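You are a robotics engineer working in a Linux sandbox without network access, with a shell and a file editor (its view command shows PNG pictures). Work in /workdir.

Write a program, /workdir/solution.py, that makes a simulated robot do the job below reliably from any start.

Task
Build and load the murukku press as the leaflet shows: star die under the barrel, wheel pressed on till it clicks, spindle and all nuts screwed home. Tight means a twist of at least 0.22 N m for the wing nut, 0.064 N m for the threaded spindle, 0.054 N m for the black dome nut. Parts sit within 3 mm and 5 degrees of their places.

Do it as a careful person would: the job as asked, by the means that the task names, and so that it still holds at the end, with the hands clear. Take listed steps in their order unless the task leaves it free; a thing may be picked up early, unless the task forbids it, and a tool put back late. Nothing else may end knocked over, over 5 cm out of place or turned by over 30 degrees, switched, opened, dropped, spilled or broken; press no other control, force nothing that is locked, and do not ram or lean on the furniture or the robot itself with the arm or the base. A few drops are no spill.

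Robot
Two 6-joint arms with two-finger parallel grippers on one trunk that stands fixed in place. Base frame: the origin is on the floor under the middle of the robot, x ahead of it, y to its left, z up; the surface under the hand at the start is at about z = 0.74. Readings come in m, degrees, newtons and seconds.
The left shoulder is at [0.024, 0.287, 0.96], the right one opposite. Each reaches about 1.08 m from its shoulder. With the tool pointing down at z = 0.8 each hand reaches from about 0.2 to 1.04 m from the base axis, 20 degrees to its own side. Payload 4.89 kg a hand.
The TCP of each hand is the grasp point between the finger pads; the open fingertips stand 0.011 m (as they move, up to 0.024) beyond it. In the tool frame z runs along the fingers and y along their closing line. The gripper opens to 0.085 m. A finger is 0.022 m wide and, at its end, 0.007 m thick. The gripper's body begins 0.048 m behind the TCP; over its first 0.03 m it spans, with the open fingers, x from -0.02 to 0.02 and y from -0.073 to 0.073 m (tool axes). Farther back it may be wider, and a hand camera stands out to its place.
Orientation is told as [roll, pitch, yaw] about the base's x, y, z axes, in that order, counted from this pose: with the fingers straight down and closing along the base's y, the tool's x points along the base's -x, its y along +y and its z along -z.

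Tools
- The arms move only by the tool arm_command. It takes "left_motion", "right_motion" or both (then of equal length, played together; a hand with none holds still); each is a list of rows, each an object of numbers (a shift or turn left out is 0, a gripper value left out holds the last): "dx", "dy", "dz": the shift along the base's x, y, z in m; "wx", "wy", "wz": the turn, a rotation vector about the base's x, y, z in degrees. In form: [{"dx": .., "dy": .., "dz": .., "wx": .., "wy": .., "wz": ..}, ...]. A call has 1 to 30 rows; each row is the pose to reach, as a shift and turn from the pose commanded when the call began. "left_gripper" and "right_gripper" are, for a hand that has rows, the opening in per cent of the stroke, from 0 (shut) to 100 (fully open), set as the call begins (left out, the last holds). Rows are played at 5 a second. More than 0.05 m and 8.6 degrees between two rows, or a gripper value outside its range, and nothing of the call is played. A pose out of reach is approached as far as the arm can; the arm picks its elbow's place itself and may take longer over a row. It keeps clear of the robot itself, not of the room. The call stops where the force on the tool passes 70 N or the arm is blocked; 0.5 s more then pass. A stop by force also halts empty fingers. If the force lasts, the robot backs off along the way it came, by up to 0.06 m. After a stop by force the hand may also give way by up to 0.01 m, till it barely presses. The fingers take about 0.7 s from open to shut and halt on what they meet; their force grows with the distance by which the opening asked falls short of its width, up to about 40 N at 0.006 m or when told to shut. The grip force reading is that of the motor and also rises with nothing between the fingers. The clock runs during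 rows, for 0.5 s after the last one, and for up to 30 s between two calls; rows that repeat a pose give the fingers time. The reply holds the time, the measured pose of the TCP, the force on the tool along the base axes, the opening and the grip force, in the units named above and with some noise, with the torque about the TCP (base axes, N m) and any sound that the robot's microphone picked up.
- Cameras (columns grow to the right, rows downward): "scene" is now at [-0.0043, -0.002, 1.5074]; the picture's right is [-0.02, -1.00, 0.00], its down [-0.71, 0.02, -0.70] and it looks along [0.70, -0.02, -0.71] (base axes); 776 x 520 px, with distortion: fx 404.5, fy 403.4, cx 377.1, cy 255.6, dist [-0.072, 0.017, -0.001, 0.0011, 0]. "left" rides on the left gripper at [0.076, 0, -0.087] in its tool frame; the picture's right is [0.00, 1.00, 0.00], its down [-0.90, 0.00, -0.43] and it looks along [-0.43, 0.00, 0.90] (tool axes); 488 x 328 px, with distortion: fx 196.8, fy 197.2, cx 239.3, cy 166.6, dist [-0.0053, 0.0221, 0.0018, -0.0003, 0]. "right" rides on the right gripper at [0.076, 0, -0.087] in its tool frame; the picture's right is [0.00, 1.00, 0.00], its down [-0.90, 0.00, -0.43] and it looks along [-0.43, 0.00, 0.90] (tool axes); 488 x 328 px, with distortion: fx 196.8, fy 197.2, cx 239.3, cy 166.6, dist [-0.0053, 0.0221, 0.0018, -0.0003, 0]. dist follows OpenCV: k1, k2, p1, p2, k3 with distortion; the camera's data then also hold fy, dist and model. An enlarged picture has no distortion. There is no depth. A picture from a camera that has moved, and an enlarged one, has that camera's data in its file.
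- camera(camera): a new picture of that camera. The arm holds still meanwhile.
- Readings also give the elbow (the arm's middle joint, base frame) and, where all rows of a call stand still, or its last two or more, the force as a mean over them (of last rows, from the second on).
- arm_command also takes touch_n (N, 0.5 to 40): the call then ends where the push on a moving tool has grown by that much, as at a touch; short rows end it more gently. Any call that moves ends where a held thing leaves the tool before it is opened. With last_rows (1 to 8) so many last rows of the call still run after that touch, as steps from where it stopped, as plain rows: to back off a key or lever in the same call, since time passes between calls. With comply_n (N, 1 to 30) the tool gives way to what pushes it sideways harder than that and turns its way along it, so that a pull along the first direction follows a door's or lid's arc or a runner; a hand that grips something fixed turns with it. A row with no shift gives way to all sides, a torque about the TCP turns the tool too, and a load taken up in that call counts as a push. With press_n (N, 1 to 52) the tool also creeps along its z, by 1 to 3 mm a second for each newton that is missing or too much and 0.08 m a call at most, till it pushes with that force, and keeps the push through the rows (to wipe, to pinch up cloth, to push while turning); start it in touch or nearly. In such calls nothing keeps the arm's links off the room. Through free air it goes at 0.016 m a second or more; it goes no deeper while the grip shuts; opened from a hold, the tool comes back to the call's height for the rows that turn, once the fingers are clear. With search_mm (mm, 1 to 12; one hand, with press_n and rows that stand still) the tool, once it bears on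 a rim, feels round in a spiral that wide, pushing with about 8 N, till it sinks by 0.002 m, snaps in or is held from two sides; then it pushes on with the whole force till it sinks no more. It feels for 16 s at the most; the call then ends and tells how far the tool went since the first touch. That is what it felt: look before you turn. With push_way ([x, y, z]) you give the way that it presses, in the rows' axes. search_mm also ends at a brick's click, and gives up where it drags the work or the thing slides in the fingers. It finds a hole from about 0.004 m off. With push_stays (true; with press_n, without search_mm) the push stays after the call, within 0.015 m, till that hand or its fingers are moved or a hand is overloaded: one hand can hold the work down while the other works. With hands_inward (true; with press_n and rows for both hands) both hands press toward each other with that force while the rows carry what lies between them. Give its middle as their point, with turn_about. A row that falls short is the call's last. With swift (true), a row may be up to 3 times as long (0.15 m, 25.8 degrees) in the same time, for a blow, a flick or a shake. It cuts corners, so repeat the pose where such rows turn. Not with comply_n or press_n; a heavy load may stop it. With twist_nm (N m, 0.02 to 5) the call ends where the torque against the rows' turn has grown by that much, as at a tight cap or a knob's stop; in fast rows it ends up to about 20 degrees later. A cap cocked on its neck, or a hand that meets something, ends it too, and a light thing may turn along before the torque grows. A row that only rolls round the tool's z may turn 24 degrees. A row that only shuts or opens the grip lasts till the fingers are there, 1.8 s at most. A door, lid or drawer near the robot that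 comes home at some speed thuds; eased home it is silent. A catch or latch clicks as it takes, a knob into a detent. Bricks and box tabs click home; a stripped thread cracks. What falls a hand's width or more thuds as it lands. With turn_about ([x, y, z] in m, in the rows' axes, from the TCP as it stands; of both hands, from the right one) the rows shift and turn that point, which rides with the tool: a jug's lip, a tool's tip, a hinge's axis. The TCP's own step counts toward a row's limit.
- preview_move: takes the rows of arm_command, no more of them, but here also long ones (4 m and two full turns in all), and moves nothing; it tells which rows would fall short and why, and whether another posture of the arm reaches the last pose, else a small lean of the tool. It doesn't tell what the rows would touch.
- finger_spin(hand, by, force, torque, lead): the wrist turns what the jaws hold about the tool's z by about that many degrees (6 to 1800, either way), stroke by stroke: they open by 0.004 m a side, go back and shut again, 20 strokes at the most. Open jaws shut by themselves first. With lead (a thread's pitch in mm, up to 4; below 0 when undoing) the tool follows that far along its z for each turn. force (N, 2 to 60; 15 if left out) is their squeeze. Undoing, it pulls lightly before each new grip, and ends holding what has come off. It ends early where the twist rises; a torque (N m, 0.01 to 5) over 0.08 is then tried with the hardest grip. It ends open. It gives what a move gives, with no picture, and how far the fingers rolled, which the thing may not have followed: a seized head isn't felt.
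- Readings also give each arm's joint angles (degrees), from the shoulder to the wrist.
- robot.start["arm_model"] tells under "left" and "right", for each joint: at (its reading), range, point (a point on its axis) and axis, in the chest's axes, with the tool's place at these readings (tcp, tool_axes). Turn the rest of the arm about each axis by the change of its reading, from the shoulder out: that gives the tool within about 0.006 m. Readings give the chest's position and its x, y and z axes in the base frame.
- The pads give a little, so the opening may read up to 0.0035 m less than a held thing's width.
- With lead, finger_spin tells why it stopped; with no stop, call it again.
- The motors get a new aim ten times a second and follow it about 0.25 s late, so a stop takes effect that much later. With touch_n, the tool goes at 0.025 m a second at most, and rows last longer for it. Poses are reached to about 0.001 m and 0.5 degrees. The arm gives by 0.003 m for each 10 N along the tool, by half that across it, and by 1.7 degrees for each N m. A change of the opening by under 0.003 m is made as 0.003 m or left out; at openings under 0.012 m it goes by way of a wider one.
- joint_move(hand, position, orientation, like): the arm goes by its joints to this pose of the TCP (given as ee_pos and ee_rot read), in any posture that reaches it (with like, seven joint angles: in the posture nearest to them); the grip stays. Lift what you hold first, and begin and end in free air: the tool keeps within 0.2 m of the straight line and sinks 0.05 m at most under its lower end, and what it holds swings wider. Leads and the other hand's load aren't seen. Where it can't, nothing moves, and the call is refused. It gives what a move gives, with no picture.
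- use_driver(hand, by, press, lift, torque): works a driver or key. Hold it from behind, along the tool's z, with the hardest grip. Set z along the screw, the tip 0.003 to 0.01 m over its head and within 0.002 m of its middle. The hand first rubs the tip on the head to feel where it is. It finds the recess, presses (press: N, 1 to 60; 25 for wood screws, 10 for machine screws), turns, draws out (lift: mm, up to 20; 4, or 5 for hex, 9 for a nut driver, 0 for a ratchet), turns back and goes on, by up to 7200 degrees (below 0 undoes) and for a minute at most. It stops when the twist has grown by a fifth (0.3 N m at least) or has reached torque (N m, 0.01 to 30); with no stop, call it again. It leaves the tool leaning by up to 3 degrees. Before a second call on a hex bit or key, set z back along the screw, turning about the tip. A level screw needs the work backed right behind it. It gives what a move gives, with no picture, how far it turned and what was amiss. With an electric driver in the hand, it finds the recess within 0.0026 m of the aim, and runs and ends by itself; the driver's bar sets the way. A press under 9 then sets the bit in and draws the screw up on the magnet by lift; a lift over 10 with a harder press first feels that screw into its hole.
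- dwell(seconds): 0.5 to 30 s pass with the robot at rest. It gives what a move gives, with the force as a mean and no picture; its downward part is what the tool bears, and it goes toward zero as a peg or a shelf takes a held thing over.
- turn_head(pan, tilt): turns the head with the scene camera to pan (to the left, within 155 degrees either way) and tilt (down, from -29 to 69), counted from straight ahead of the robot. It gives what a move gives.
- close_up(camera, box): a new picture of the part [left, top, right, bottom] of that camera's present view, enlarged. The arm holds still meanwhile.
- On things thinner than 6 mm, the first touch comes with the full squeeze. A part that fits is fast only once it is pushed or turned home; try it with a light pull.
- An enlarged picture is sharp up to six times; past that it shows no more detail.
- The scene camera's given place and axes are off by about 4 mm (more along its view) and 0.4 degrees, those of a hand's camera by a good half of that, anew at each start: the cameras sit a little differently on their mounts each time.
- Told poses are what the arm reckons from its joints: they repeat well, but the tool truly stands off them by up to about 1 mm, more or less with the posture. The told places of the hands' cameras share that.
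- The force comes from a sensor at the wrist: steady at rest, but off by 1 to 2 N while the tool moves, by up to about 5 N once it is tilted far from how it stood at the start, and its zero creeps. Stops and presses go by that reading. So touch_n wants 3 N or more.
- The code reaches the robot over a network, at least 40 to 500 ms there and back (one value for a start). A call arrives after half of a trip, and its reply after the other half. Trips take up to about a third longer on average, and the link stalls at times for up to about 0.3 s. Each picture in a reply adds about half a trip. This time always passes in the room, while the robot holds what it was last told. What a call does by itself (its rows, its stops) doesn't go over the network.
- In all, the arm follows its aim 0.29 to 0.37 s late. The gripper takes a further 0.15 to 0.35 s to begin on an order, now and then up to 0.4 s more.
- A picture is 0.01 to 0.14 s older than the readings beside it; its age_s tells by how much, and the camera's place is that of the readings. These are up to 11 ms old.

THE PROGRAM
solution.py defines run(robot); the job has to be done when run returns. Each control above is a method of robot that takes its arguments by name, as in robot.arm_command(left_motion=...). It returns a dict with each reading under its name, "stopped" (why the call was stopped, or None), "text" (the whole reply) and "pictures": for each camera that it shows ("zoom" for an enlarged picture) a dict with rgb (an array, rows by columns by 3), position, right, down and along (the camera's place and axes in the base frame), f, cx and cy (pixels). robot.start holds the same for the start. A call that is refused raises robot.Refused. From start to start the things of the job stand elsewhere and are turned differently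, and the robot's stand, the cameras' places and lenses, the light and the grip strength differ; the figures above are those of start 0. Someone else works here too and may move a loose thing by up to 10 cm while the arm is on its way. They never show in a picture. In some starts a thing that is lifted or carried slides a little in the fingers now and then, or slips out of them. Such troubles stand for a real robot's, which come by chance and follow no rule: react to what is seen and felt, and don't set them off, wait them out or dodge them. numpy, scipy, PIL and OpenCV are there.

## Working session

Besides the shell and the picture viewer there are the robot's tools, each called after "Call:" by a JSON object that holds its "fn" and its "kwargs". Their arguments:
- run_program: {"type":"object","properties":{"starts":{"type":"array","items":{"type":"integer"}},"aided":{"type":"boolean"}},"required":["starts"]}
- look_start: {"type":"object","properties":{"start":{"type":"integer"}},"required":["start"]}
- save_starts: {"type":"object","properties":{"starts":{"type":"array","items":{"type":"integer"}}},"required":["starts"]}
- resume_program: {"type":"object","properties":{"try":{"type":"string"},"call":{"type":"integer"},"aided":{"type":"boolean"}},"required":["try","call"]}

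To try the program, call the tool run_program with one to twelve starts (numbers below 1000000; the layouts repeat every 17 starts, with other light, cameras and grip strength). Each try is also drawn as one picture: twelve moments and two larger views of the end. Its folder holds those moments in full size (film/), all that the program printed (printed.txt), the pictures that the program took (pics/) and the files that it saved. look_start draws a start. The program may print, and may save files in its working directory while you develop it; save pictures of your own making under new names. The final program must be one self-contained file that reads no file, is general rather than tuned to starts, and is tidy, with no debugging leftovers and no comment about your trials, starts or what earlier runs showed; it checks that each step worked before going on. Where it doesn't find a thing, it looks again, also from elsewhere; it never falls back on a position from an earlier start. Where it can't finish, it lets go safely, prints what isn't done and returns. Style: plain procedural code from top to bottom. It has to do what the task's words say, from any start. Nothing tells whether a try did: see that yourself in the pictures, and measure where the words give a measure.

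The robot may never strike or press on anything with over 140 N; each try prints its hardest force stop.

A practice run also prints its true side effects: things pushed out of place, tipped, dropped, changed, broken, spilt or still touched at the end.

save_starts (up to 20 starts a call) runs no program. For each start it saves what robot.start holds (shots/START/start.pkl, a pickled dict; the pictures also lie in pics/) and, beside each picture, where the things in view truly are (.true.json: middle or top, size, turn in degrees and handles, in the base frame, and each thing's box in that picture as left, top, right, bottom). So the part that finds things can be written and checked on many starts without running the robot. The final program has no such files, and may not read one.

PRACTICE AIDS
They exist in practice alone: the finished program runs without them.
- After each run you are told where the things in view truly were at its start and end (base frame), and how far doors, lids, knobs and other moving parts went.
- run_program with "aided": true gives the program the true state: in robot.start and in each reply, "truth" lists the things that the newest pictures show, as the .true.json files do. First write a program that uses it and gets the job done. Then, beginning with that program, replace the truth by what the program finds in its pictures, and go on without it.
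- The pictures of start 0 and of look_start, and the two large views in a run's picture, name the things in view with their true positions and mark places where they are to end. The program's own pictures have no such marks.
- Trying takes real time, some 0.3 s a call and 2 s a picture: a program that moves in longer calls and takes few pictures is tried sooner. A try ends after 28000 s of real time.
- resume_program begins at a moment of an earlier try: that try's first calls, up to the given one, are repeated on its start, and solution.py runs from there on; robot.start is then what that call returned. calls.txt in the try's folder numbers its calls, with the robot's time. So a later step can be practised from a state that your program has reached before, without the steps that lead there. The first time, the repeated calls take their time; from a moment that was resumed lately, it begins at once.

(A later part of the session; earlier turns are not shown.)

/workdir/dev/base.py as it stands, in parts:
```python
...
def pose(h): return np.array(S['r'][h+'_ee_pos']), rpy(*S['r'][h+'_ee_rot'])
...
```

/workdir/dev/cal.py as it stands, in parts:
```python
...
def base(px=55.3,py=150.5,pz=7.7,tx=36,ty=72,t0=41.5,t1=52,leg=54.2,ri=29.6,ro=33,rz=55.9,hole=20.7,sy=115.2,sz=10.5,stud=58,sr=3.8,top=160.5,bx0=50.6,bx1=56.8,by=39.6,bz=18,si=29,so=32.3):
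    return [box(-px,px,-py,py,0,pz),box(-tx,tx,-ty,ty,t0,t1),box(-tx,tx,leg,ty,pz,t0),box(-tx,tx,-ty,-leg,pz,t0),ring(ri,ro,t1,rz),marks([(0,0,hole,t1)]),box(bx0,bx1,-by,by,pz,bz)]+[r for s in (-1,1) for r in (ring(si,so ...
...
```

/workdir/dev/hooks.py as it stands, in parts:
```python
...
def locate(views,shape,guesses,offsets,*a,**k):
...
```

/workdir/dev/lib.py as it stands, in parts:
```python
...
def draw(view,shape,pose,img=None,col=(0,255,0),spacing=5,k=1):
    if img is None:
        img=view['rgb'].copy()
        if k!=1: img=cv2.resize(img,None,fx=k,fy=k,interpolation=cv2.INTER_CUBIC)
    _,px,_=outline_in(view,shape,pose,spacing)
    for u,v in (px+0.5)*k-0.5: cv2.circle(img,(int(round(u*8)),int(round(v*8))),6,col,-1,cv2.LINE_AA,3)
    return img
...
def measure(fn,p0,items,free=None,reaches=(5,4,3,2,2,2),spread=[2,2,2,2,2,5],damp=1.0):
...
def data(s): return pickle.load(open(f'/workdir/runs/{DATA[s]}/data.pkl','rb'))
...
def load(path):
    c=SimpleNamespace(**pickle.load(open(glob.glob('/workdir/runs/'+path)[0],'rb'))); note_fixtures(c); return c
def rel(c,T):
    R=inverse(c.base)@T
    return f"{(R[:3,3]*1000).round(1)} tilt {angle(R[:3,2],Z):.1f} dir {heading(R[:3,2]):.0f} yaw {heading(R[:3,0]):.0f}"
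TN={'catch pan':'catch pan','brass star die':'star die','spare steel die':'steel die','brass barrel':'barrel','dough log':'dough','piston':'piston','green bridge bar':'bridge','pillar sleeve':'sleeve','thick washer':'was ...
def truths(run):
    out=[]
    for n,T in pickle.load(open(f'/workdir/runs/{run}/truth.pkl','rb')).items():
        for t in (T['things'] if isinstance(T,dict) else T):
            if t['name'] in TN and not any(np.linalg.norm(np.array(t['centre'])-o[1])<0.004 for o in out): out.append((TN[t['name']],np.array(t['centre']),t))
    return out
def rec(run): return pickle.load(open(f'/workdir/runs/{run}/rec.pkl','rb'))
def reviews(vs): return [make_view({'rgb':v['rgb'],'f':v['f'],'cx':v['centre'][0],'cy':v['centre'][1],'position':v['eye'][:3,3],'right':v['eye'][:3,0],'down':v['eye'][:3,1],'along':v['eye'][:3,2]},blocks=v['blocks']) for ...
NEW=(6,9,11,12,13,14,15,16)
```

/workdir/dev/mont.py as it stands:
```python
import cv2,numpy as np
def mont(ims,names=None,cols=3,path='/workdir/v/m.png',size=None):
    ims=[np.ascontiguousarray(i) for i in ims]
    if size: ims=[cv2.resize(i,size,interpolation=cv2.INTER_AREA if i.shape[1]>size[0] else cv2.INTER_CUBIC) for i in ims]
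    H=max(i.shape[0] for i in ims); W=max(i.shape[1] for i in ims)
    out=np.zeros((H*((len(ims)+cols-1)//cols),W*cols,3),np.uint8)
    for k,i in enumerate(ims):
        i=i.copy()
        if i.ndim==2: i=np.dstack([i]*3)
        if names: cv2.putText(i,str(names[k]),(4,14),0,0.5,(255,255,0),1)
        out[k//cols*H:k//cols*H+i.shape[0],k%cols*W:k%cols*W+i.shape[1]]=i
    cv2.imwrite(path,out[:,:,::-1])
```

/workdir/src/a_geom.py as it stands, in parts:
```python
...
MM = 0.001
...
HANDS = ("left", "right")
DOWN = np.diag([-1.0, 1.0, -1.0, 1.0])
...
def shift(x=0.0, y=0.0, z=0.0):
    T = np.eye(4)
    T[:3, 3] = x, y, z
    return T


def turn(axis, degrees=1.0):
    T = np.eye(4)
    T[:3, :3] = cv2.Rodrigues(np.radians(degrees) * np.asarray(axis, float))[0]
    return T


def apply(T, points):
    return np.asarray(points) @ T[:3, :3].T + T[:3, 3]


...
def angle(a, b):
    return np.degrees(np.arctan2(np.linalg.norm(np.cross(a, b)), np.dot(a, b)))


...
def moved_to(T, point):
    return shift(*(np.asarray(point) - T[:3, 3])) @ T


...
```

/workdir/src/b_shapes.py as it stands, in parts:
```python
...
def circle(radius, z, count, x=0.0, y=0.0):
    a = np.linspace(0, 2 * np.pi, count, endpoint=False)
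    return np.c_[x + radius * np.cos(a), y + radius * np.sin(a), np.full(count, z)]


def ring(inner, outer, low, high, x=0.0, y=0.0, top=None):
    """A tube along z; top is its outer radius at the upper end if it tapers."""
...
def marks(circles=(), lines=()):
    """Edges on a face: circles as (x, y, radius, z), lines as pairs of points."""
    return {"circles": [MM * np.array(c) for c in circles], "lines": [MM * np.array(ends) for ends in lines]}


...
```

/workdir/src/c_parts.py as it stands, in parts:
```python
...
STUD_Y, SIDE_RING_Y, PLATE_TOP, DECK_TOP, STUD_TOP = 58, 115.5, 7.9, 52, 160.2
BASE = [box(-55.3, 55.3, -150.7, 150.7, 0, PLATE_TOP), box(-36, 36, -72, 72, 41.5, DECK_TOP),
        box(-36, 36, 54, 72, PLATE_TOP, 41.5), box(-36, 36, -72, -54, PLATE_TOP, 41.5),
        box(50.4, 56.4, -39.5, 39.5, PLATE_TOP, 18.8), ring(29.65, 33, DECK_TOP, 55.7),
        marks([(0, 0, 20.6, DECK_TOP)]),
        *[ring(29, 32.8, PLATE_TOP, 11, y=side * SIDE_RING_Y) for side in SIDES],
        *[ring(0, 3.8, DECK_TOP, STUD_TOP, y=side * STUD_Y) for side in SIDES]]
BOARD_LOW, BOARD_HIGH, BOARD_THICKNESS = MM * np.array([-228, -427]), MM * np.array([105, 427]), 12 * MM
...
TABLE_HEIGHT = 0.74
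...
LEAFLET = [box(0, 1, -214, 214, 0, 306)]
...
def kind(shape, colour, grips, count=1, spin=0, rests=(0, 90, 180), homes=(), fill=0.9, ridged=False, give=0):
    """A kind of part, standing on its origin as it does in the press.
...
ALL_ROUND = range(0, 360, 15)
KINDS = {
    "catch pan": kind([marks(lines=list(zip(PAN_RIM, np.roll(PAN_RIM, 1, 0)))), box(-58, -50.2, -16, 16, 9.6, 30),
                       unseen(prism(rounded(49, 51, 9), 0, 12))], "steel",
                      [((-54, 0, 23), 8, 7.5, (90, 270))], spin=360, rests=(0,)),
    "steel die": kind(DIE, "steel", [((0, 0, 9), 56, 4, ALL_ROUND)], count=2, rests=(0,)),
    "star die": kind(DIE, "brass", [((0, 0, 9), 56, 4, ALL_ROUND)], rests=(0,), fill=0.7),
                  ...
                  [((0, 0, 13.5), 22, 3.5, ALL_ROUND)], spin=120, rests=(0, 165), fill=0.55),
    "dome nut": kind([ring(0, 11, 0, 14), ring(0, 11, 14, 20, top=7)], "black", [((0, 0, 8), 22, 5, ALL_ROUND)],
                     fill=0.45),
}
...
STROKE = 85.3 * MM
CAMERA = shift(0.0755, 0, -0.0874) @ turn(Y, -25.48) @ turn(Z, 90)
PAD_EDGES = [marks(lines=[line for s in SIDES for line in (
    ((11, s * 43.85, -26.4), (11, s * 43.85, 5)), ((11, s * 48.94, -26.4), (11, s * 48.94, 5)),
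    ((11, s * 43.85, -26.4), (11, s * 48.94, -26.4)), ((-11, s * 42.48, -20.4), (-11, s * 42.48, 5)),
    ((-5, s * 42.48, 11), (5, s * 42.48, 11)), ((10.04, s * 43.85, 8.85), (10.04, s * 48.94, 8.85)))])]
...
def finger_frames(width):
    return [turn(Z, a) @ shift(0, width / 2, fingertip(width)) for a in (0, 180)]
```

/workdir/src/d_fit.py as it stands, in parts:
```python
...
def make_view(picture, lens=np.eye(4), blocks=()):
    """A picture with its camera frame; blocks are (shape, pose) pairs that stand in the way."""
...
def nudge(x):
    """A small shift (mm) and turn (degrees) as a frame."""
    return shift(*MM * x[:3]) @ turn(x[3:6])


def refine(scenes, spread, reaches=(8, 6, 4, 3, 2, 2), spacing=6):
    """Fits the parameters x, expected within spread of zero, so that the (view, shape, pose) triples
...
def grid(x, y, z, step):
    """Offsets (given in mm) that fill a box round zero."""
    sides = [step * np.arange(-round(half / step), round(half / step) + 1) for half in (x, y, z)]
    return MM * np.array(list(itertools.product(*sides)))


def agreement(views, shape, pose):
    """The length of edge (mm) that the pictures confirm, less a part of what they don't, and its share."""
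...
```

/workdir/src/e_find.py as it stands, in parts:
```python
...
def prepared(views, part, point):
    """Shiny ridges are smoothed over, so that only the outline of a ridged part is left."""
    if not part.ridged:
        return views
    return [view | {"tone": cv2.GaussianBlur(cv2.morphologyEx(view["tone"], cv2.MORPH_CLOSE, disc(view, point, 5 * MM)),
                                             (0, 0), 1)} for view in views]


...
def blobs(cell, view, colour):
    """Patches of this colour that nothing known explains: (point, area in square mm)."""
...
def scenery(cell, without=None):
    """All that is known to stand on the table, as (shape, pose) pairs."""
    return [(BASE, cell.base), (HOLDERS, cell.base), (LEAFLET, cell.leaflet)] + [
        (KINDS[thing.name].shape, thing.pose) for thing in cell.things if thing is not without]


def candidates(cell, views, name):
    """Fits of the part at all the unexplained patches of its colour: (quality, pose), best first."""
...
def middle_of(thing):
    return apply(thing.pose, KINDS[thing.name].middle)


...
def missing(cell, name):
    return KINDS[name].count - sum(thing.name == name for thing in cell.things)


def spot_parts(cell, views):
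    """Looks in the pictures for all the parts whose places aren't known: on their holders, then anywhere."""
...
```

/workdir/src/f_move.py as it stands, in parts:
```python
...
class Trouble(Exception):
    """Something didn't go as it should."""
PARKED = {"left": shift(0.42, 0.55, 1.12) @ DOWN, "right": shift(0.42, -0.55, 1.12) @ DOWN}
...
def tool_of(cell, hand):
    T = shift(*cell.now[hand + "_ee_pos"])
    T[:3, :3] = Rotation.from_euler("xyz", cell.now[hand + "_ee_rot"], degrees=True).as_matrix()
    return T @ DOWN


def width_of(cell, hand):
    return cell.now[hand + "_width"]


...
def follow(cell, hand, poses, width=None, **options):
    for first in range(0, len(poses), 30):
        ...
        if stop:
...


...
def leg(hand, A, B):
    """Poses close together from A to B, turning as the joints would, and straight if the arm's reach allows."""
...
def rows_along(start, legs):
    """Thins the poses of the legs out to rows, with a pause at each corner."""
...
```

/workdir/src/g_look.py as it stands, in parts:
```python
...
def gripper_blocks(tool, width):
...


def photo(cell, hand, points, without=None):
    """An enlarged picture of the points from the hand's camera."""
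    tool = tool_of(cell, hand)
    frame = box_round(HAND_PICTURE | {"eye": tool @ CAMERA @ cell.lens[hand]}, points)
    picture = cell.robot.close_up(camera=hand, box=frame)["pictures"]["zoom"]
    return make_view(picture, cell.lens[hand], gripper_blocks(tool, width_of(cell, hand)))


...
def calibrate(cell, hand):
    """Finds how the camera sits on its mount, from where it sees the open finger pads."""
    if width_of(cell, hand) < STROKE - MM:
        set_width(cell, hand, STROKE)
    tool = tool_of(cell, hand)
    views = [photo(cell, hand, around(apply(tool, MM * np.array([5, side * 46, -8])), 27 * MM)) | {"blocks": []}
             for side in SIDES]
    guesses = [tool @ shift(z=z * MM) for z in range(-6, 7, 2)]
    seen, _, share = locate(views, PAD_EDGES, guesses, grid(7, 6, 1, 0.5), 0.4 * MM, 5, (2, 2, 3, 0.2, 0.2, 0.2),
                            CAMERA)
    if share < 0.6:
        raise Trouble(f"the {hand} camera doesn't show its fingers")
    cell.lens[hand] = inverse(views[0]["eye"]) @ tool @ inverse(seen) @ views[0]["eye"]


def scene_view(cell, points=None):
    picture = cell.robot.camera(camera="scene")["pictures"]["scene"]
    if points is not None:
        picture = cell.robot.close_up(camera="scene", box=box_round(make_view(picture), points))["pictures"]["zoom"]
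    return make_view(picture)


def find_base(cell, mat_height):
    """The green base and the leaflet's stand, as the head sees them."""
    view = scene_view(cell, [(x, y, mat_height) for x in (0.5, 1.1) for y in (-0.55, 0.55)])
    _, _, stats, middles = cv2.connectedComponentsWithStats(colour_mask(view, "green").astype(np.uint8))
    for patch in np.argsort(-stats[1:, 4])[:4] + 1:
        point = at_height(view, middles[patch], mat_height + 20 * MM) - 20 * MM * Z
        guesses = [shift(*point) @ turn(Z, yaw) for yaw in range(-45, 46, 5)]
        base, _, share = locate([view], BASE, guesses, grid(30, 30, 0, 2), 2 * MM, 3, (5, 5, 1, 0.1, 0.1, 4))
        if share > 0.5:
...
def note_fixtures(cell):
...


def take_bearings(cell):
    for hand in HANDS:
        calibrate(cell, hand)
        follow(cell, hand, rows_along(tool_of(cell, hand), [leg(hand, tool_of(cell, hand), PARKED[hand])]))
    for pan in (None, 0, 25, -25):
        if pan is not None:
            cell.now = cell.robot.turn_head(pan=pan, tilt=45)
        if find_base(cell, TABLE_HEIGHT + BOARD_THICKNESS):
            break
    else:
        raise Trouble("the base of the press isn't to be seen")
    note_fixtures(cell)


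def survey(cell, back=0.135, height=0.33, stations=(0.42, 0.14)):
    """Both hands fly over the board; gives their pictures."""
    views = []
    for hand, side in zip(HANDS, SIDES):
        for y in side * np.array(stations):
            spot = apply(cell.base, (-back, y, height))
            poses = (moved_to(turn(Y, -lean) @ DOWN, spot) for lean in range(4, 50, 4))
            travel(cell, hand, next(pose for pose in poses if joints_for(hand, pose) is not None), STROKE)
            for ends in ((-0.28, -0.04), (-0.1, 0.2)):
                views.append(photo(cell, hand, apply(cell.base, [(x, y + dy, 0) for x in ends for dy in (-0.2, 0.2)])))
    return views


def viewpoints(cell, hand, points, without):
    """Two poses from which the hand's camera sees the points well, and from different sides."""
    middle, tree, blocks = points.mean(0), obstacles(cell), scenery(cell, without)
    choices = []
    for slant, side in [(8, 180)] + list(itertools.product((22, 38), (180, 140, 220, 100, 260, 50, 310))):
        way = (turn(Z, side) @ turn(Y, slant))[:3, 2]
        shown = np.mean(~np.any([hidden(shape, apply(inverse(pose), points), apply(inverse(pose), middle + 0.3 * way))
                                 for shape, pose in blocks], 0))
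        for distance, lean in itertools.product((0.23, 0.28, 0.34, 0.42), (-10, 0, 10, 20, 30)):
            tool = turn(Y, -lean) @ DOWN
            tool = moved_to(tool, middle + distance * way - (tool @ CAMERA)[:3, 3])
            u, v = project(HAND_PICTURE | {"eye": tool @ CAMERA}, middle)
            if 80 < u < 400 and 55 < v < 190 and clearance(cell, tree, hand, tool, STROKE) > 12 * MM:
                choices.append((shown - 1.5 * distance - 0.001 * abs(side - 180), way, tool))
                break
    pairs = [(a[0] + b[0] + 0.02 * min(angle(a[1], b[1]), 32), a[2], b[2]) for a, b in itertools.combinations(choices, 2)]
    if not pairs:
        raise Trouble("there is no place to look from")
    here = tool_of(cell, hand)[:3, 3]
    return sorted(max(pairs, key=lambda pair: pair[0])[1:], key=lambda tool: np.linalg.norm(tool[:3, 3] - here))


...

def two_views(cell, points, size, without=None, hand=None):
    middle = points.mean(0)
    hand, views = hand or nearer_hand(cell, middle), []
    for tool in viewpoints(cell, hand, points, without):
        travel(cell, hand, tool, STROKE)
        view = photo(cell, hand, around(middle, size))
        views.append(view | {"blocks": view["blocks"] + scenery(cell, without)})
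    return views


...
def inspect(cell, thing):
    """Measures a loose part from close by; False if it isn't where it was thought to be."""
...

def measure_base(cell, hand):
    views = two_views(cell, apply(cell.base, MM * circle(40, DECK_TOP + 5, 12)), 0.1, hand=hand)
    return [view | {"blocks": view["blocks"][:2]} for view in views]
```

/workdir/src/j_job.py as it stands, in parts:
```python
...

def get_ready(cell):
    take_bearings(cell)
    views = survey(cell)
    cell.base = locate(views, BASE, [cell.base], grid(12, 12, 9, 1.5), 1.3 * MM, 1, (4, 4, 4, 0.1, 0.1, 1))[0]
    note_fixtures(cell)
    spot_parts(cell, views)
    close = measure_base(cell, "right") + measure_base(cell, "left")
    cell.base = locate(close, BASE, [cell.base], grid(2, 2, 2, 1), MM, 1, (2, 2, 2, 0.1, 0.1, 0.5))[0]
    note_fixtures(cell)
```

```bash
cd /workdir && cat > dev/cal2.py <<'EOF'
exec(open('dev/lib.py').read())
TRUE={6:(855,-50),9:(705,50),11:(705,50),12:(805,0),13:(805,50),14:(755,-100),15:(705,100),16:(855,0)}
for s in NEW:
    c=load(f'024_start{s}/state*ready.pkl'); R=rec(f'024_start{s}')
    cal=[r for r in R if r[0]=='calibrate']; gr=[r for r in R if r[0]=='get_ready']
    items=[]
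    for i,r in enumerate(cal):
        for v in reviews(r[2]):
            items.append((i,v|{'eye':v['eye']@c.lens[HANDS[i]]},PAD_EDGES,r[3]@shift(z=6*MM)))
    sv=reviews(gr[0][2]); cl=reviews(gr[1][2])
    items+=[(k//4,v,BASE,None) for k,v in enumerate(sv)]+[(1-k//2,v,BASE,None) for k,v in enumerate(cl)]
    def scenes(x):
        return [(v|{'eye':v['eye']@nudge(x[6+6*i:12+6*i])},sh,p if p is not None else c.base@nudge(x[:6])) for i,v,sh,p in items]
    t0=time.time()
    x,sh=refine(scenes,[4,4,4,.1,.1,.5]+[2,2,2,.4,.4,.4]*2,(6,4,3,3,2,2,2))
    b=c.base@nudge(x[:6])
    print(s,'before',(c.base[:3,3]*1000-(*TRUE[s],752)).round(1),'after',(b[:3,3]*1000-(*TRUE[s],752)).round(1),x[6:12].round(2),x[12:].round(2),sh[-4:].round(2),round(time.time()-t0,1))
EOF
python3 dev/cal2.py
```

```text
6 before [ 0.3  0.1 -0.5] after [ 0.4 -0.1 -0.4] [-0.34 -0.12  0.04 -0.06  0.06 -0.21] [-0.06 -0.05 -0.04 -0.04  0.02 -0.03] [0.72 0.72 0.66 0.66] 0.5
9 before [-0.2  0.1 -0.2] after [0.2 0.1 0. ] [ 0.28 -0.34 -0.11 -0.25 -0.08  0.13] [ 0.08 -0.02  0.04 -0.   -0.01  0.06] [0.75 0.71 0.77 0.73] 0.5
11 before [ 2.6  1.5 -4. ] after [ 0.8  0.8 -0.3] [ 0.53  0.26 -0.13  0.17 -0.24  0.08] [-0.46 -0.34  0.   -0.24  0.24  0.01] [0.69 0.64 0.65 0.65] 0.4
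12 before [ 0.7  0.2 -2. ] after [ 0.8  0.5 -0.1] [ 0.25 -0.32  0.02 -0.22 -0.13  0.  ] [0.1  0.04 0.16 0.08 0.03 0.14] [0.77 0.77 0.78 0.76] 0.4
13 before [ 0.1  0.5 -0.8] after [ 0.4  0.8 -0.9] [-0.05 -0.2  -0.01 -0.15  0.05  0.07] [ 0.02 -0.26  0.31 -0.07  0.04  0.1 ] [0.73 0.71 0.76 0.73] 0.4
14 before [ 1.1  0.9 -0.7] after [ 0.7  0.4 -0. ] [ 0.39  0.12  0.17  0.16 -0.28 -0.14] [-0.54 -0.13  0.02 -0.09  0.17 -0.23] [0.69 0.64 0.73 0.73] 0.5
15 before [0.6 0.1 0.7] after [ 1.1 -0.2  1. ] [ 0.01  0.24  0.01  0.19 -0.09 -0.16] [-0.32 -0.24 -0.15 -0.22  0.06 -0.21] [0.7  0.66 0.75 0.71] 0.5
16 before [-0.2  0.4 -1.1] after [0.1 0.2 0. ] [-0.26  0.15 -0.44 -0.01  0.07 -0.13] [-0.23  0.08 -0.96 -0.27  0.03 -0.16] [0.69 0.69 0.72 0.69] 0.5
```

```bash
cd /workdir && python3 - <<'EOF'
p='/workdir/src/g_look.py'; s=open(p).read()
s=s.replace('''    return make_view(picture, cell.lens[hand], gripper_blocks(tool, width_of(cell, hand)))
''','''    return make_view(picture, cell.lens[hand], gripper_blocks(tool, width_of(cell, hand))) | {"hand": hand}
''')
s=s.replace('''    """Finds how the camera sits on its mount, from where it sees the open finger pads."""''','''    """Finds roughly how the camera sits on its mount, from where it sees the open finger pads."""''')
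s=s.replace('''    cell.lens[hand] = inverse(views[0]["eye"]) @ tool @ inverse(seen) @ views[0]["eye"]
''','''    cell.lens[hand] = inverse(views[0]["eye"]) @ tool @ inverse(seen) @ views[0]["eye"]
    return [(view | {"eye": view["eye"] @ cell.lens[hand]}, PAD_EDGES, tool) for view in views]


def adjust(cell, pads, views):
    """Fits the base's pose and both cameras' mounts together to the pictures of the pads and of the base."""
    def corrected(view, x):
        return view | {"eye": view["eye"] @ nudge(x[6:12] if view["hand"] == "left" else x[12:])}

    def scenes(x):
        return [(corrected(view, x), *rest) for view, *rest in pads + [(view, BASE, cell.base @ nudge(x)) for view in views]]

    x, _ = refine(scenes, (4, 4, 4, 0.1, 0.1, 0.5) + (2, 2, 2, 0.4, 0.4, 0.4) * 2, (8, 6, 4, 3, 3, 2, 2, 2))
    cell.base = cell.base @ nudge(x)
    cell.lens = {"left": cell.lens["left"] @ nudge(x[6:12]), "right": cell.lens["right"] @ nudge(x[12:])}
    note_fixtures(cell)
    return [corrected(view, x) for view in views]
''')
a=s.index('def take_bearings'); b=s.index('def survey')
s=s[:a]+'''def take_bearings(cell):
    for pan in (None, 0, 25, -25):
        if pan is not None:
            cell.now = cell.robot.turn_head(pan=pan, tilt=45)
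        if find_base(cell, TABLE_HEIGHT + BOARD_THICKNESS):
            return note_fixtures(cell)
    raise Trouble("the base of the press isn't to be seen")


'''+s[b:]
s=s.replace("def viewpoints(cell, hand, points, without):","def viewpoints(cell, hand, points, without, yaw):")
s=s.replace("            tool = turn(Y, -lean) @ DOWN\n            tool = moved_to(tool, middle","            tool = turn(Y, -lean) @ turn(Z, yaw) @ DOWN\n            tool = moved_to(tool, middle")
s=s.replace("def two_views(cell, points, size, without=None, hand=None):","def two_views(cell, points, size, without=None, hand=None, yaw=0):")
s=s.replace("viewpoints(cell, hand, points, without):\n        travel","viewpoints(cell, hand, points, without, yaw):\n        travel")
a=s.index('def measure_base')
s=s[:a]+'''def get_ready(cell):
    """Measures the cameras, the base and all the parts that can be seen."""
    pads = []
    for hand in HANDS:
        pads += calibrate(cell, hand)
        follow(cell, hand, rows_along(tool_of(cell, hand), [leg(hand, tool_of(cell, hand), PARKED[hand])]))
    take_bearings(cell)
    wide, close = survey(cell), []
    cell.base = locate(wide, BASE, [cell.base], grid(12, 12, 9, 1.5), 1.3 * MM, 1, (4, 4, 4, 0.1, 0.1, 1))[0]
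    note_fixtures(cell)
    for hand, yaw in (("right", 0), ("right", -110), ("left", 0), ("left", 110)):
        views = two_views(cell, apply(cell.base, MM * circle(40, DECK_TOP + 5, 12)), 0.1, hand=hand, yaw=yaw)
        close += [view | {"blocks": view["blocks"][:2]} for view in views]
    cell.base = locate(close, BASE, [cell.base], grid(3, 3, 4, 1), MM, 1, (3, 3, 3, 0.1, 0.1, 0.5))[0]
    spot_parts(cell, adjust(cell, pads, wide + close)[:len(wide)])


'''
open(p,'w').write(s)
p='/workdir/src/j_job.py'; s=open(p).read()
s=s[:s.index('def get_ready')]
open(p,'w').write(s)
EOF
cat > dev/mkset.py <<'EOF'
"builds dev/set/S.pkl: corrected cell, survey views, close views per part"
exec(open('dev/lib.py').read())
import os; os.makedirs('dev/set',exist_ok=True)
def slim(vs): return [{k:v[k] for k in('rgb','eye','f','centre','blocks')} for v in vs]
for s in NEW:
    c=load(f'024_start{s}/state*ready.pkl'); R=rec(f'024_start{s}'); T=truths(f'024_start{s}'); old=dict(c.lens)
    def hand(v):
        tool=v['blocks'][0][1]@inverse(finger_frames(STROKE)[0]); l=inverse(tool@CAMERA)@v['eye']
        return v|{'hand':min(HANDS,key=lambda h:np.abs(l-old[h]).sum())}
    cal=[r for r in R if r[0]=='calibrate']; gr=[r for r in R if r[0]=='get_ready']
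    pads=[(v|{'eye':v['eye']@old[h],'hand':h},PAD_EDGES,r[3]@shift(z=6*MM)) for h,r in zip(HANDS,cal) for v in reviews(r[2])]
    sv=adjust(c,pads,[hand(v) for r in gr for v in reviews(r[2])])[:8]
    parts=[]
    for r in R:
        if r[0] in('inspect','dev_main'):
            vs=[hand(v) for v in r[2]]; vs=[v|{'eye':v['eye']@inverse(old[v['hand']])@c.lens[v['hand']],'blocks':v['blocks'][:2]} for v in vs]
            m=apply(r[4],KINDS[[k for k in KINDS if k.endswith(r[1])][0]].middle) if r[1]!='die' else apply(r[4],KINDS['star die'].middle)
            b=min(T,key=lambda o:np.linalg.norm(o[1]-m))
            if r[1]=='dome nut': parts.append(('dome nut' if r[0]=='inspect' else 'dome close',{'centre':m,'tilt':0},slim(vs)))
            else: parts.append((b[0],b[2],slim(vs)))
    c.things=[]; pickle.dump(dict(base=c.base,leaflet=c.leaflet,survey=slim(sv),parts=parts,truth=[(o[0],o[2]) for o in T]),open(f'dev/set/{s}.pkl','wb'))
d=data(1); print([k for k in d if '|' not in k], d['left_survey0'].keys(), d['things'][:1] if isinstance(d['things'],list) else list(d['things'].items())[:1], d['B'])
EOF
python3 dev/mkset.py; ls -la dev/set
```

```text
total 130272
drwxr-xr-x 2 agent agent     4096 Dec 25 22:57 .
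drwxr-xr-x 3 agent agent     4096 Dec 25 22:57 ..
-rw-r--r-- 1 agent agent 15352650 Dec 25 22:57 11.pkl
-rw-r--r-- 1 agent agent 17749507 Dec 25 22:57 12.pkl
-rw-r--r-- 1 agent agent 17270170 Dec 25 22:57 13.pkl
-rw-r--r-- 1 agent agent 16311410 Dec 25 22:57 14.pkl
-rw-r--r-- 1 agent agent 16311480 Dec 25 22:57 15.pkl
-rw-r--r-- 1 agent agent 17270170 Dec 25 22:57 16.pkl
-rw-r--r-- 1 agent agent 17749507 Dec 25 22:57 6.pkl
-rw-r--r-- 1 agent agent 15352650 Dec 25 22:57 9.pklTraceback (most recent call last):
  File "/workdir/dev/mkset.py", line 22, in <module>
    d=data(1); print([k for k in d if '|' not in k], d['left_survey0'].keys(), d['things'][:1] if isinstance(d['things'],list) else list(d['things'].items())[:1], d['B'])
                                                     ~^^^^^^^^^^^^^^^^
KeyError: 'left_survey0'
```

```bash
cd /workdir && python3 - <<'EOF'
exec(open('dev/lib.py').read())
d=data(1); print([k for k in d if '|' not in k]); k=[k for k in d if 'surv' in k][0]; print(d[k].keys()); print(d['things'][:1] if isinstance(d['things'],list) else list(d['things'].items())[:1], d['B'])
EOF
```

```text
['left_fa', 'left_fb', 'right_fa', 'right_fb', 'scene0', 'scene1', 'scene2', 'leaflet', 'left_survey00', 'left_survey01', 'left_survey10', 'left_survey11', 'left_base0', 'left_base1', 'right_survey00', 'right_survey01', 'right_survey10', 'right_survey11', 'right_base0', 'things', 'B']
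dict_keys(['position', 'right', 'down', 'along', 'f', 'cx', 'cy', 'age_s', 'rgb', 'tool', 'w'])
[{'name': 'catch pan', 'centre': [0.688, 0.488, 0.766], 'size': [0.104, 0.108, 0.03], 'yaw': -94.0, 'tilt': 11, 'foot_top_z': [0.74, 0.791]}] [0.855 0.05  0.752]
```

```bash
cd /workdir && python3 - <<'EOF'
s=open('dev/mkset.py').read()
s=s[:s.index('d=data(1)')].replace('for s in NEW:','for s in ([] if len(sys.argv)>1 else NEW):')+'''
LL=pickle.load(open('dev/LL.pkl','rb'))
for s in (1,2,3,4,5,7,8,10):
    d=data(s); c=SimpleNamespace(base=shift(*d['B']),lens={h:LL[s,h] for h in HANDS},things=[])
    v=make_view(d['leaflet']); g=[c.base@shift(0.2,y,-0.009)@turn(Z,yaw)@turn(Y,32) for y in(-.25,0,.25) for yaw in range(-30,31,5)]
    c.leaflet=locate([v],LEAFLET,g,grid(100,140,0,5),5*MM,6,(10,10,0.1,0.1,3,5))[0]
    def mv(k,h): return make_view(d[k],c.lens[h],gripper_blocks(d[k]['tool'],d[k]['w']))|{'hand':h}
    pads=[(mv(h+k,h)|{'blocks':[]},PAD_EDGES,d[h+k]['tool']) for h in HANDS for k in('_fa','_fb')]
    keys=[k for k in d if 'survey' in k]+[k for k in d if '_base' in k]
    vs=adjust(c,pads,[mv(k,k.split('_')[0]) for k in keys])
    print(s,(c.base[:3,3]-d['B'])*1000)
    parts=[]
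    for k in d:
        if k.endswith('|0') and k[:-1]+'1' in d and k.split('|')[0] in TN:
            h=k.split('|')[2]; parts.append((TN[k.split('|')[0]],d[k]['truth'],slim([mv(k,h),mv(k[:-1]+'1',h)])))
    pickle.dump(dict(base=c.base,leaflet=c.leaflet,survey=slim(vs[:8]),parts=parts,truth=[(TN[t['name']],t) for t in d['things'] if t['name'] in TN]),open(f'dev/set/{s}.pkl','wb'))
'''
open('dev/mkset.py','w').write(s)
EOF
python3 dev/mkset.py old
cat >> dev/lib.py <<'EOF'
def dset(s):
    d=pickle.load(open(f'/workdir/dev/set/{s}.pkl','rb')); c=SimpleNamespace(base=d['base'],leaflet=d['leaflet'],things=[],held=None); note_fixtures(c); return c,d
EOF
python3 - <<'EOF'
exec(open('dev/lib.py').read())
def dome(r=11,h1=8.5,r2=11,h2=11,rt=7,h3=16): return [ring(0,r,0,h1),ring(0,r2,h1,h2),ring(0,r2,h2,h3,top=rt)]
items=[]
for s in (6,12,13,15,16):
    c,d=dset(s); vs=reviews([v for n,t,V in d['parts'] if 'dome' in n for v in V]); m=[t['centre'] for n,t,V in d['parts'] if n=='dome nut'][0]
    g=shift(m[0],m[1],0.740 if s==15 else 0.752)
    p,_,sh=locate(vs,dome(),[g],grid(8,8,1,0.7),0.7*MM,1,(2,2,0.5,1,1,1)); items.append([vs,p]); print(s,sh,rel(c,p))
p=measure(dome,dict(r=11,h1=8.5,r2=11,h2=11,rt=7,h3=16),items,spread=[2,2,0.2,.3,.3,1])
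for it in items: print(it[1][:3,3],agreement(it[0],dome(**p),it[1]))
mont([(255*(draw(v,dome(**p),it[1],spacing=9)/255.)**0.6).astype(np.uint8)[40:290,110:380] for it in items[:3] for v in it[0][1:]][:10],['']*10,cols=5)
EOF
```

```text
1 [0.4722 0.5028 2.6049]
2 [-0.3128  0.1054 -0.768 ]
3 [-0.7333 -0.3028  0.5926]
4 [ 0.7352  0.7787 -0.2337]
5 [ 0.0103 -0.0404 -0.0658]
7 [ 0.4144 -0.1522  0.1275]
8 [1.2565 0.0775 0.7664]
10 [ 0.1946  0.702  -0.1178]
6 0.4566379418390557 [-225.8 -426.3    1.1] tilt 0.5 dir -149 yaw -0
12 0.5291918330290087 [-117.1  -19.3    1.4] tilt 0.8 dir -168 yaw 0
13 0.49348883417009576 [-132.3  -82.3    2.1] tilt 0.5 dir 167 yaw 0
15 0.4163869840140801 [-203.5 -444.2  -10.9] tilt 0.7 dir 105 yaw 0
16 0.4279303066848385 [  14.5 -343.9    0.8] tilt 0.1 dir -19 yaw -0
{'r': 10.92, 'h1': 8.69, 'r2': 10.79, 'h2': 11.93, 'rt': 6.96, 'h3': 16.51}
[ 0.6302 -0.4768  0.7529] (np.float64(265.4550675436386), np.float64(0.5811146345508229))
[ 0.6887 -0.0188  0.7531] (np.float64(359.4925000183546), np.float64(0.6451182581924034))
[ 0.673  -0.0315  0.7529] (np.float64(258.02865281451994), np.float64(0.610829689118665))
[ 0.4995 -0.3427  0.741 ] (np.float64(69.4943129581768), np.float64(0.4586012283595135))
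[ 0.8696 -0.3436  0.7529] (np.float64(158.31044460846954), np.float64(0.5285614158634209))
```

View /workdir/v/m.png

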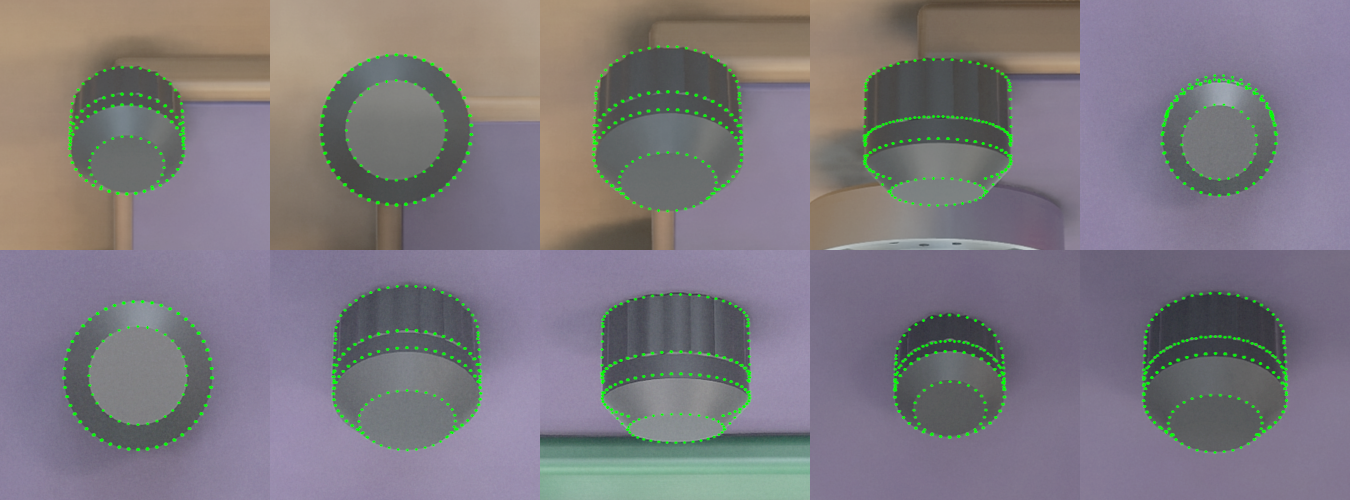

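```bash
cd /workdir && python3 - <<'EOF'
p='/workdir/src/c_parts.py'; s=open(p).read()
s=s.replace('''kind([ring(0, 11, 0, 14), ring(0, 11, 14, 20, top=7)], "black", [((0, 0, 8), 22, 5, ALL_ROUND)],
                     fill=0.45),''','''kind([ring(0, 10.9, 0.6, 12.6), ring(0, 10.9, 12.6, 17.1, top=7), marks([(0, 0, 3.3, 0.6)])], "black",
                     [((0, 0, 7.5), 22, 4.5, ALL_ROUND)], fill=0.45),''')
open(p,'w').write(s)
EOF
cat > dev/ev.py <<'EOF'
"ev.py survey|close [starts]"
exec(open('/workdir/dev/lib.py').read())
from multiprocessing import Pool
cv2.setNumThreads(1)
_loc=locate; last={}
def locate(*a,**k):
    r=_loc(*a,**k); last.setdefault('r',[]).append(r); return r
def one(s):
    global views_of
    c,d=dset(s); out=[]; ims=[]; t0=time.time()
    if sys.argv[1]=='survey':
        spot_parts(c,reviews(d['survey']))
        for t in c.things:
            m=middle_of(t); b=min(d['truth'],key=lambda o:np.linalg.norm(o[1]['centre']-m)); e=(m-b[1]['centre'])*1000
            if t.name=='dome nut': out.append('dome '+rel(c,t.pose)[:32])
            elif b[0]!=t.name or np.linalg.norm(e)>5: out.append(f'{t.name}~{b[0]} {e.round(0)}')
        out+=[f'MISSING {n}' for n in KINDS if missing(c,n)]
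        pickle.dump(c.things,open(f'/workdir/dev/set/{s}_things.pkl','wb'))
    else:
        c.things=pickle.load(open(f'/workdir/dev/set/{s}_things.pkl','rb'))
        for n,t,V in d['parts']:
            if n not in KINDS or (len(sys.argv)>3 and n not in sys.argv[3:]): continue
            th=[x for x in c.things if x.name==n and np.linalg.norm(middle_of(x)-t['centre'])<0.02]
            if not th: th=[SimpleNamespace(name=n,pose=shift(*(t['centre']-KINDS[n].middle)),fitted=False)]; c.things+=th
            th=th[0]; vs=prepared([v|{'blocks':v['blocks']+scenery(c,th)} for v in reviews(V)],KINDS[n],middle_of(th))
            views_of=lambda *a: vs; last['r']=[]; ok=inspect(c,th); r=last['r'][0]; pose=th.pose if ok else r[0]
            e=(apply(pose,KINDS[n].middle)-t['centre'])*1000; tilt=angle(pose[:3,2],Z)
            if not ok or np.linalg.norm(e)>2.4 or abs(tilt-t['tilt'])>3 or r[2]<0.5-0.1*KINDS[n].ridged:
                out.append(f'{n}{"" if ok else " BAD"} {e.round(1)} tilt {tilt:.0f}/{t["tilt"]} sh {r[2]:.2f}')
                ims+=[(draw(v,KINDS[n].shape,pose,spacing=7),f'{s} {n}') for v in vs]
        pickle.dump(c.things,open(f'/workdir/dev/set/{s}_seen.pkl','wb'))
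    return s,out,ims,time.time()-t0
S=[int(x) for x in sys.argv[2].split(',')] if len(sys.argv)>2 and sys.argv[2]!='all' else range(1,17)
allims=[]
with Pool(2) as P:
    for s,out,ims,dt in P.imap(one,S): print(s,f'{dt:.0f}s','; '.join(out),flush=True); allims+=ims
if allims: mont([i for i,n in allims[:36]],[n for i,n in allims[:36]],cols=6,size=(280,188))
EOF
export OMP_NUM_THREADS=1 OPENBLAS_NUM_THREADS=1; python3 dev/ev.py survey && python3 dev/ev.py close
```

```text
1 20s steel die~steel die [0. 0. 7.]; spindle~spindle [3. 4. 2.]; dome [-132.3 -120.7   -0.3] tilt 1.5 
2 16s catch pan~catch pan [ 0.  5. -4.]; dough~dough [-5. -1.  2.]; dome [  67.1 -476.8  -10.8] tilt 1.0 
3 23s catch pan~catch pan [-5. -3. -3.]; dome [-228.8 -310.6   -0. ] tilt 0.6 ; wing nut~wing nut [-6.  0. 12.]
4 29s catch pan~star die [164.  37.  -1.]; dome [  62.6 -425.6    0.9] tilt 1.4 
5 22s catch pan~catch pan [-9.  1.  2.]; dome [-144.4   24.9   -0.3] tilt 0.3 
6 16s spindle~spindle [ 5.  1. -5.]; dome [-225.7 -426.3   -4.2] tilt 1.0 
7 19s catch pan~catch pan [-1. -9. -3.]; dome [-163.7 -213.4   -0.1] tilt 0.6 
8 25s catch pan~catch pan [-5.  3. -3.]; dome [-160.7   69.1   -1.4] tilt 0.6 
9 14s MISSING dome nut
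10 29s barrel~star die [ 2.  4. 28.]; dome [ -57.1 -279.6   -0.6] tilt 0.6 ; wing nut~star die [  4. -21.  -0.]; MISSING star die
11 30s MISSING dome nut
12 26s steel die~steel die [-6.  2.  5.]; dome [-117.1  -19.     0.5] tilt 0.4 ; wing nut~wing nut [-9. -2.  5.]
13 19s spindle~spindle [ 6.  2. -5.]; dome [-132.4  -81.9    0.9] tilt 0.3 
14 19s dome [  98.  -176.3    2. ] tilt 2.2 
15 19s barrel~star die [-0. -5. 27.]; dome [-203.9 -443.6  -13.6] tilt 0.9 ; MISSING star die
16 29s spindle~spindle [ 1. -2. -5.]; dome [  14.  -344.2    0.7] tilt 0.9 
1 17s dough [1.5 0.1 0.1] tilt 1/0 sh 0.45; catch pan [ 3.6 -4.1 -0.8] tilt 10/11 sh 0.76; star die [0.6 1.1 2.1] tilt 1/0 sh 0.58; spindle [1.2 2.4 3.1] tilt 85/83 sh 0.55; steel die [0.6 0.4 2.6] tilt 18/18 sh 0.59
2 15s dough BAD [ 0.  -1.   0.9] tilt 89/90 sh 0.27; spindle [-0.3  1.9  1.9] tilt 84/83 sh 0.48
3 17s dough [0.9 0.1 0. ] tilt 90/90 sh 0.49; spindle [-2.1 -0.5  1.6] tilt 84/83 sh 0.45; wing nut BAD [ 1.9  0.3 -2.1] tilt 100/83 sh 0.39
4 15s piston BAD [-2.2  1.3 -4.9] tilt 1/21 sh 0.23; catch pan [ 0.2  0.8 -2.4] tilt 1/0 sh 0.73; spindle [-0.6  2.   1.3] tilt 92/91 sh 0.49
5 18s 
6 18s 
7 20s spindle [1.1 0.3 1.5] tilt 102/97 sh 0.37
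8 16s catch pan [-3.3 -5.6 -2.4] tilt 2/0 sh 0.82; star die [0.9 0.2 0.1] tilt 22/25 sh 0.53; wing nut [ 0.7 -0.3  2.4] tilt 89/90 sh 0.66; steel die [0.8 0.1 2.3] tilt 0/0 sh 0.65; spindle [1.3 0.4 2.9] tilt 84/83 sh 0.45
9 13s 
10 20s star die [ 1.4  1.  -1.6] tilt 2/0 sh 0.49
11 16s 
12 16s wing nut BAD [-1.3 -0.6  3.5] tilt 100/89 sh 0.28; dough BAD [0.7 1.1 0.2] tilt 89/90 sh 0.30
13 18s 
14 17s steel die [ 0.9  0.4 -0.8] tilt 2/0 sh 0.46; dome nut [0.6 0.2 3.5] tilt 1/0 sh 0.67
15 16s steel die [1.1 0.8 2. ] tilt 0/0 sh 0.68; piston [1.2 1.2 1.7] tilt 0/0 sh 0.66
16 20s 
```

View /workdir/v/m.png

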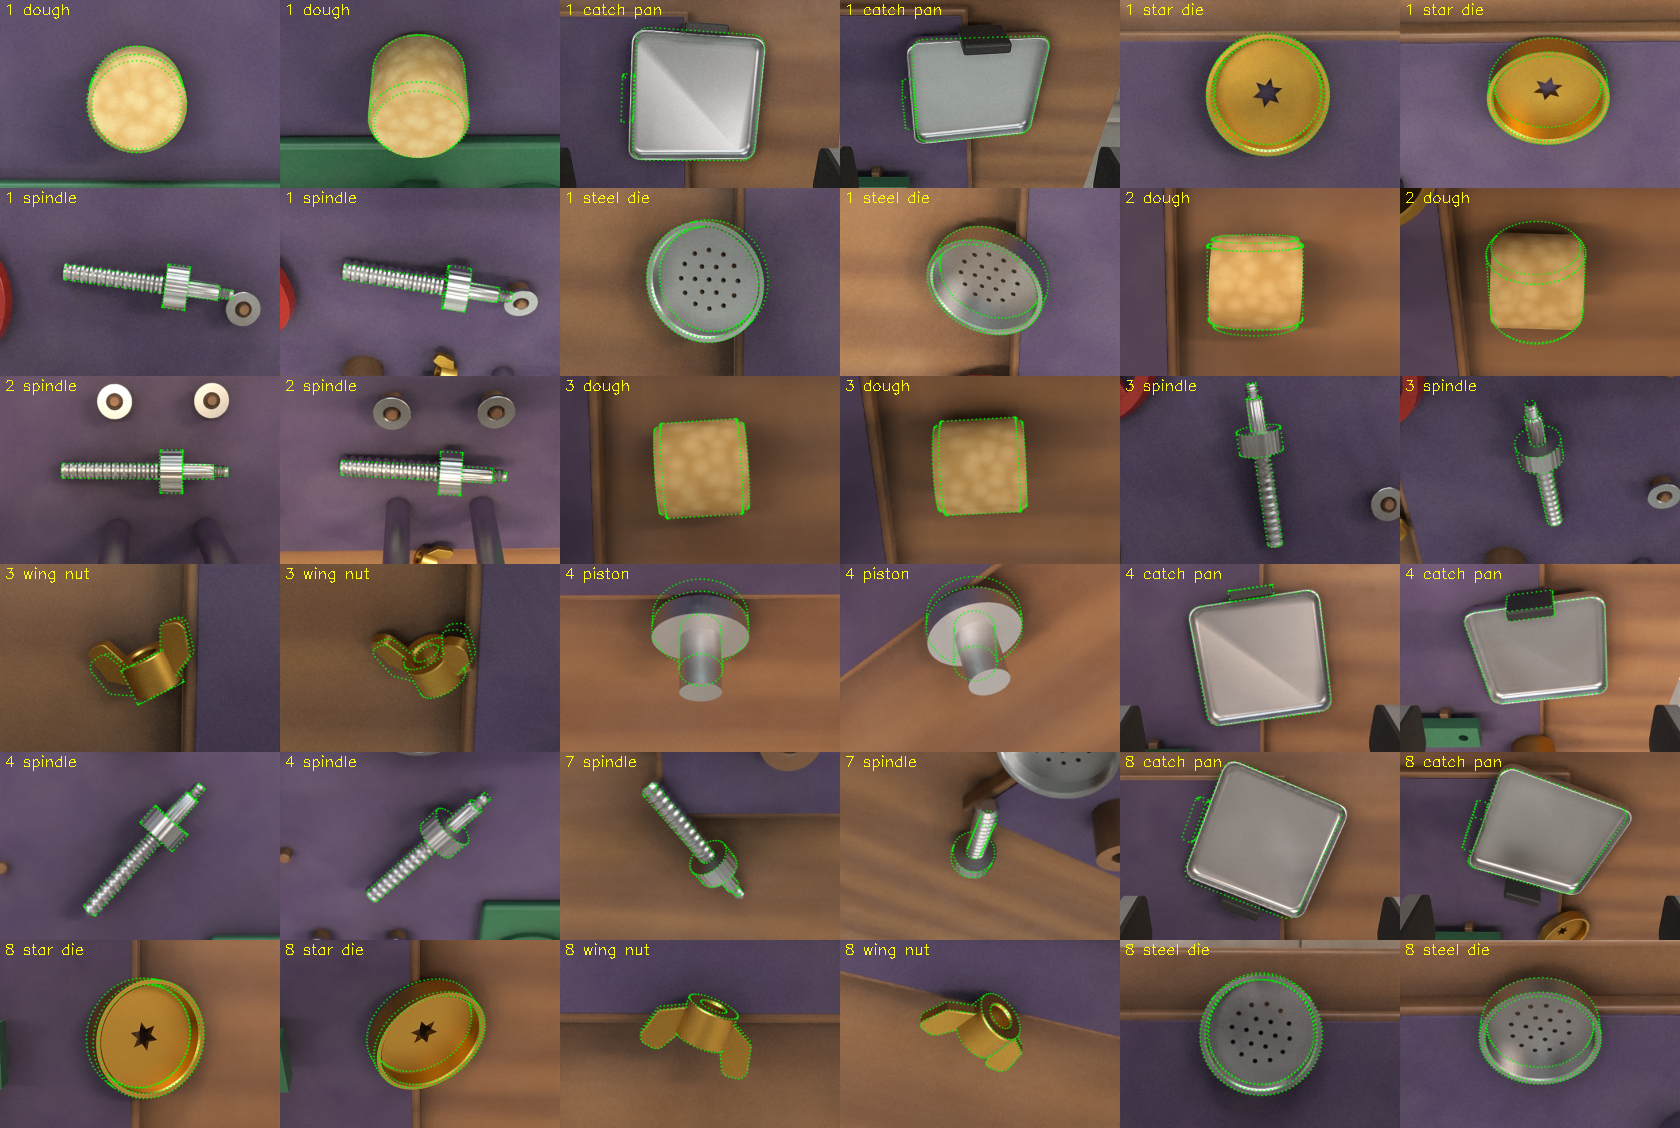

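```bash
cd /workdir && python3 - <<'EOF'
exec(open('dev/lib.py').read())
ims=[];names=[]
for s in (9,11):
    c,d=dset(s); V=reviews(d['survey']); c.things=pickle.load(open(f'dev/set/{s}_things.pkl','rb'))
    print(s,[(round(q,2),rel(c,p)) for q,p in candidates(c,V,'dome nut')],[(np.round((p-c.base[:3,3])*1000),round(a)) for v in V for p,a in blobs(c,v,'black')])
    for k in (4,5,6,7): ims.append(V[k]['rgb']); names.append(f'{s} {k}')
for s in (10,15):
    c,d=dset(s); V=reviews(d['survey'])
    for n in('barrel','star die'): print(s,n,[(round(q,2),rel(c,p)[:30]) for q,p in candidates(c,V,n)][:3])
mont(ims,names,cols=4,size=(420,282))
EOF
```

```text
9 [(np.float64(0.26), '[ 116.4 -274.8   -3.6] tilt 1.5 dir 46 yaw -0'), (np.float64(0.26), '[ 115.9 -270.1   -3.8] tilt 2.3 dir 26 yaw -0')] [(array([ 112., -281.,   10.]), 139), (array([ 105., -263.,   10.]), 42), (array([ 119., -263.,   10.]), 6)]
11 [(np.float64(0.29), '[-213.5 -472.9  -15. ] tilt 1.3 dir 43 yaw -0')] [(array([-213., -471.,   10.]), 105)]
10 barrel [(np.float64(0.82), '[-222.5  111.3    2.4] tilt 0.'), (np.float64(0.54), '[-137.2  258.7   -1.2] tilt 0.'), (np.float64(0.49), '[-137.5  258.7   -0.3] tilt 0.')]
10 star die [(np.float64(0.82), '[-224.2  108.    -1.1] tilt 3.'), (np.float64(0.58), '[-221.8  103.2   -4. ] tilt 3.'), (np.float64(0.22), '[-123.7  230.    -4.2] tilt 1.')]
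15 barrel [(np.float64(0.81), '[-202.   205.8    0.3] tilt 4.'), (np.float64(0.72), '[-201.7  205.    -3.9] tilt 3.'), (np.float64(0.42), '[-123.8  299.6   -1.9] tilt 0.')]
15 star die [(np.float64(0.85), '[-201.2  209.5    0.1] tilt 0.'), (np.float64(0.76), '[-201.   210.2   -4. ] tilt 1.'), (np.float64(0.19), '[-106.7  278.    -4.6] tilt 1.')]
```

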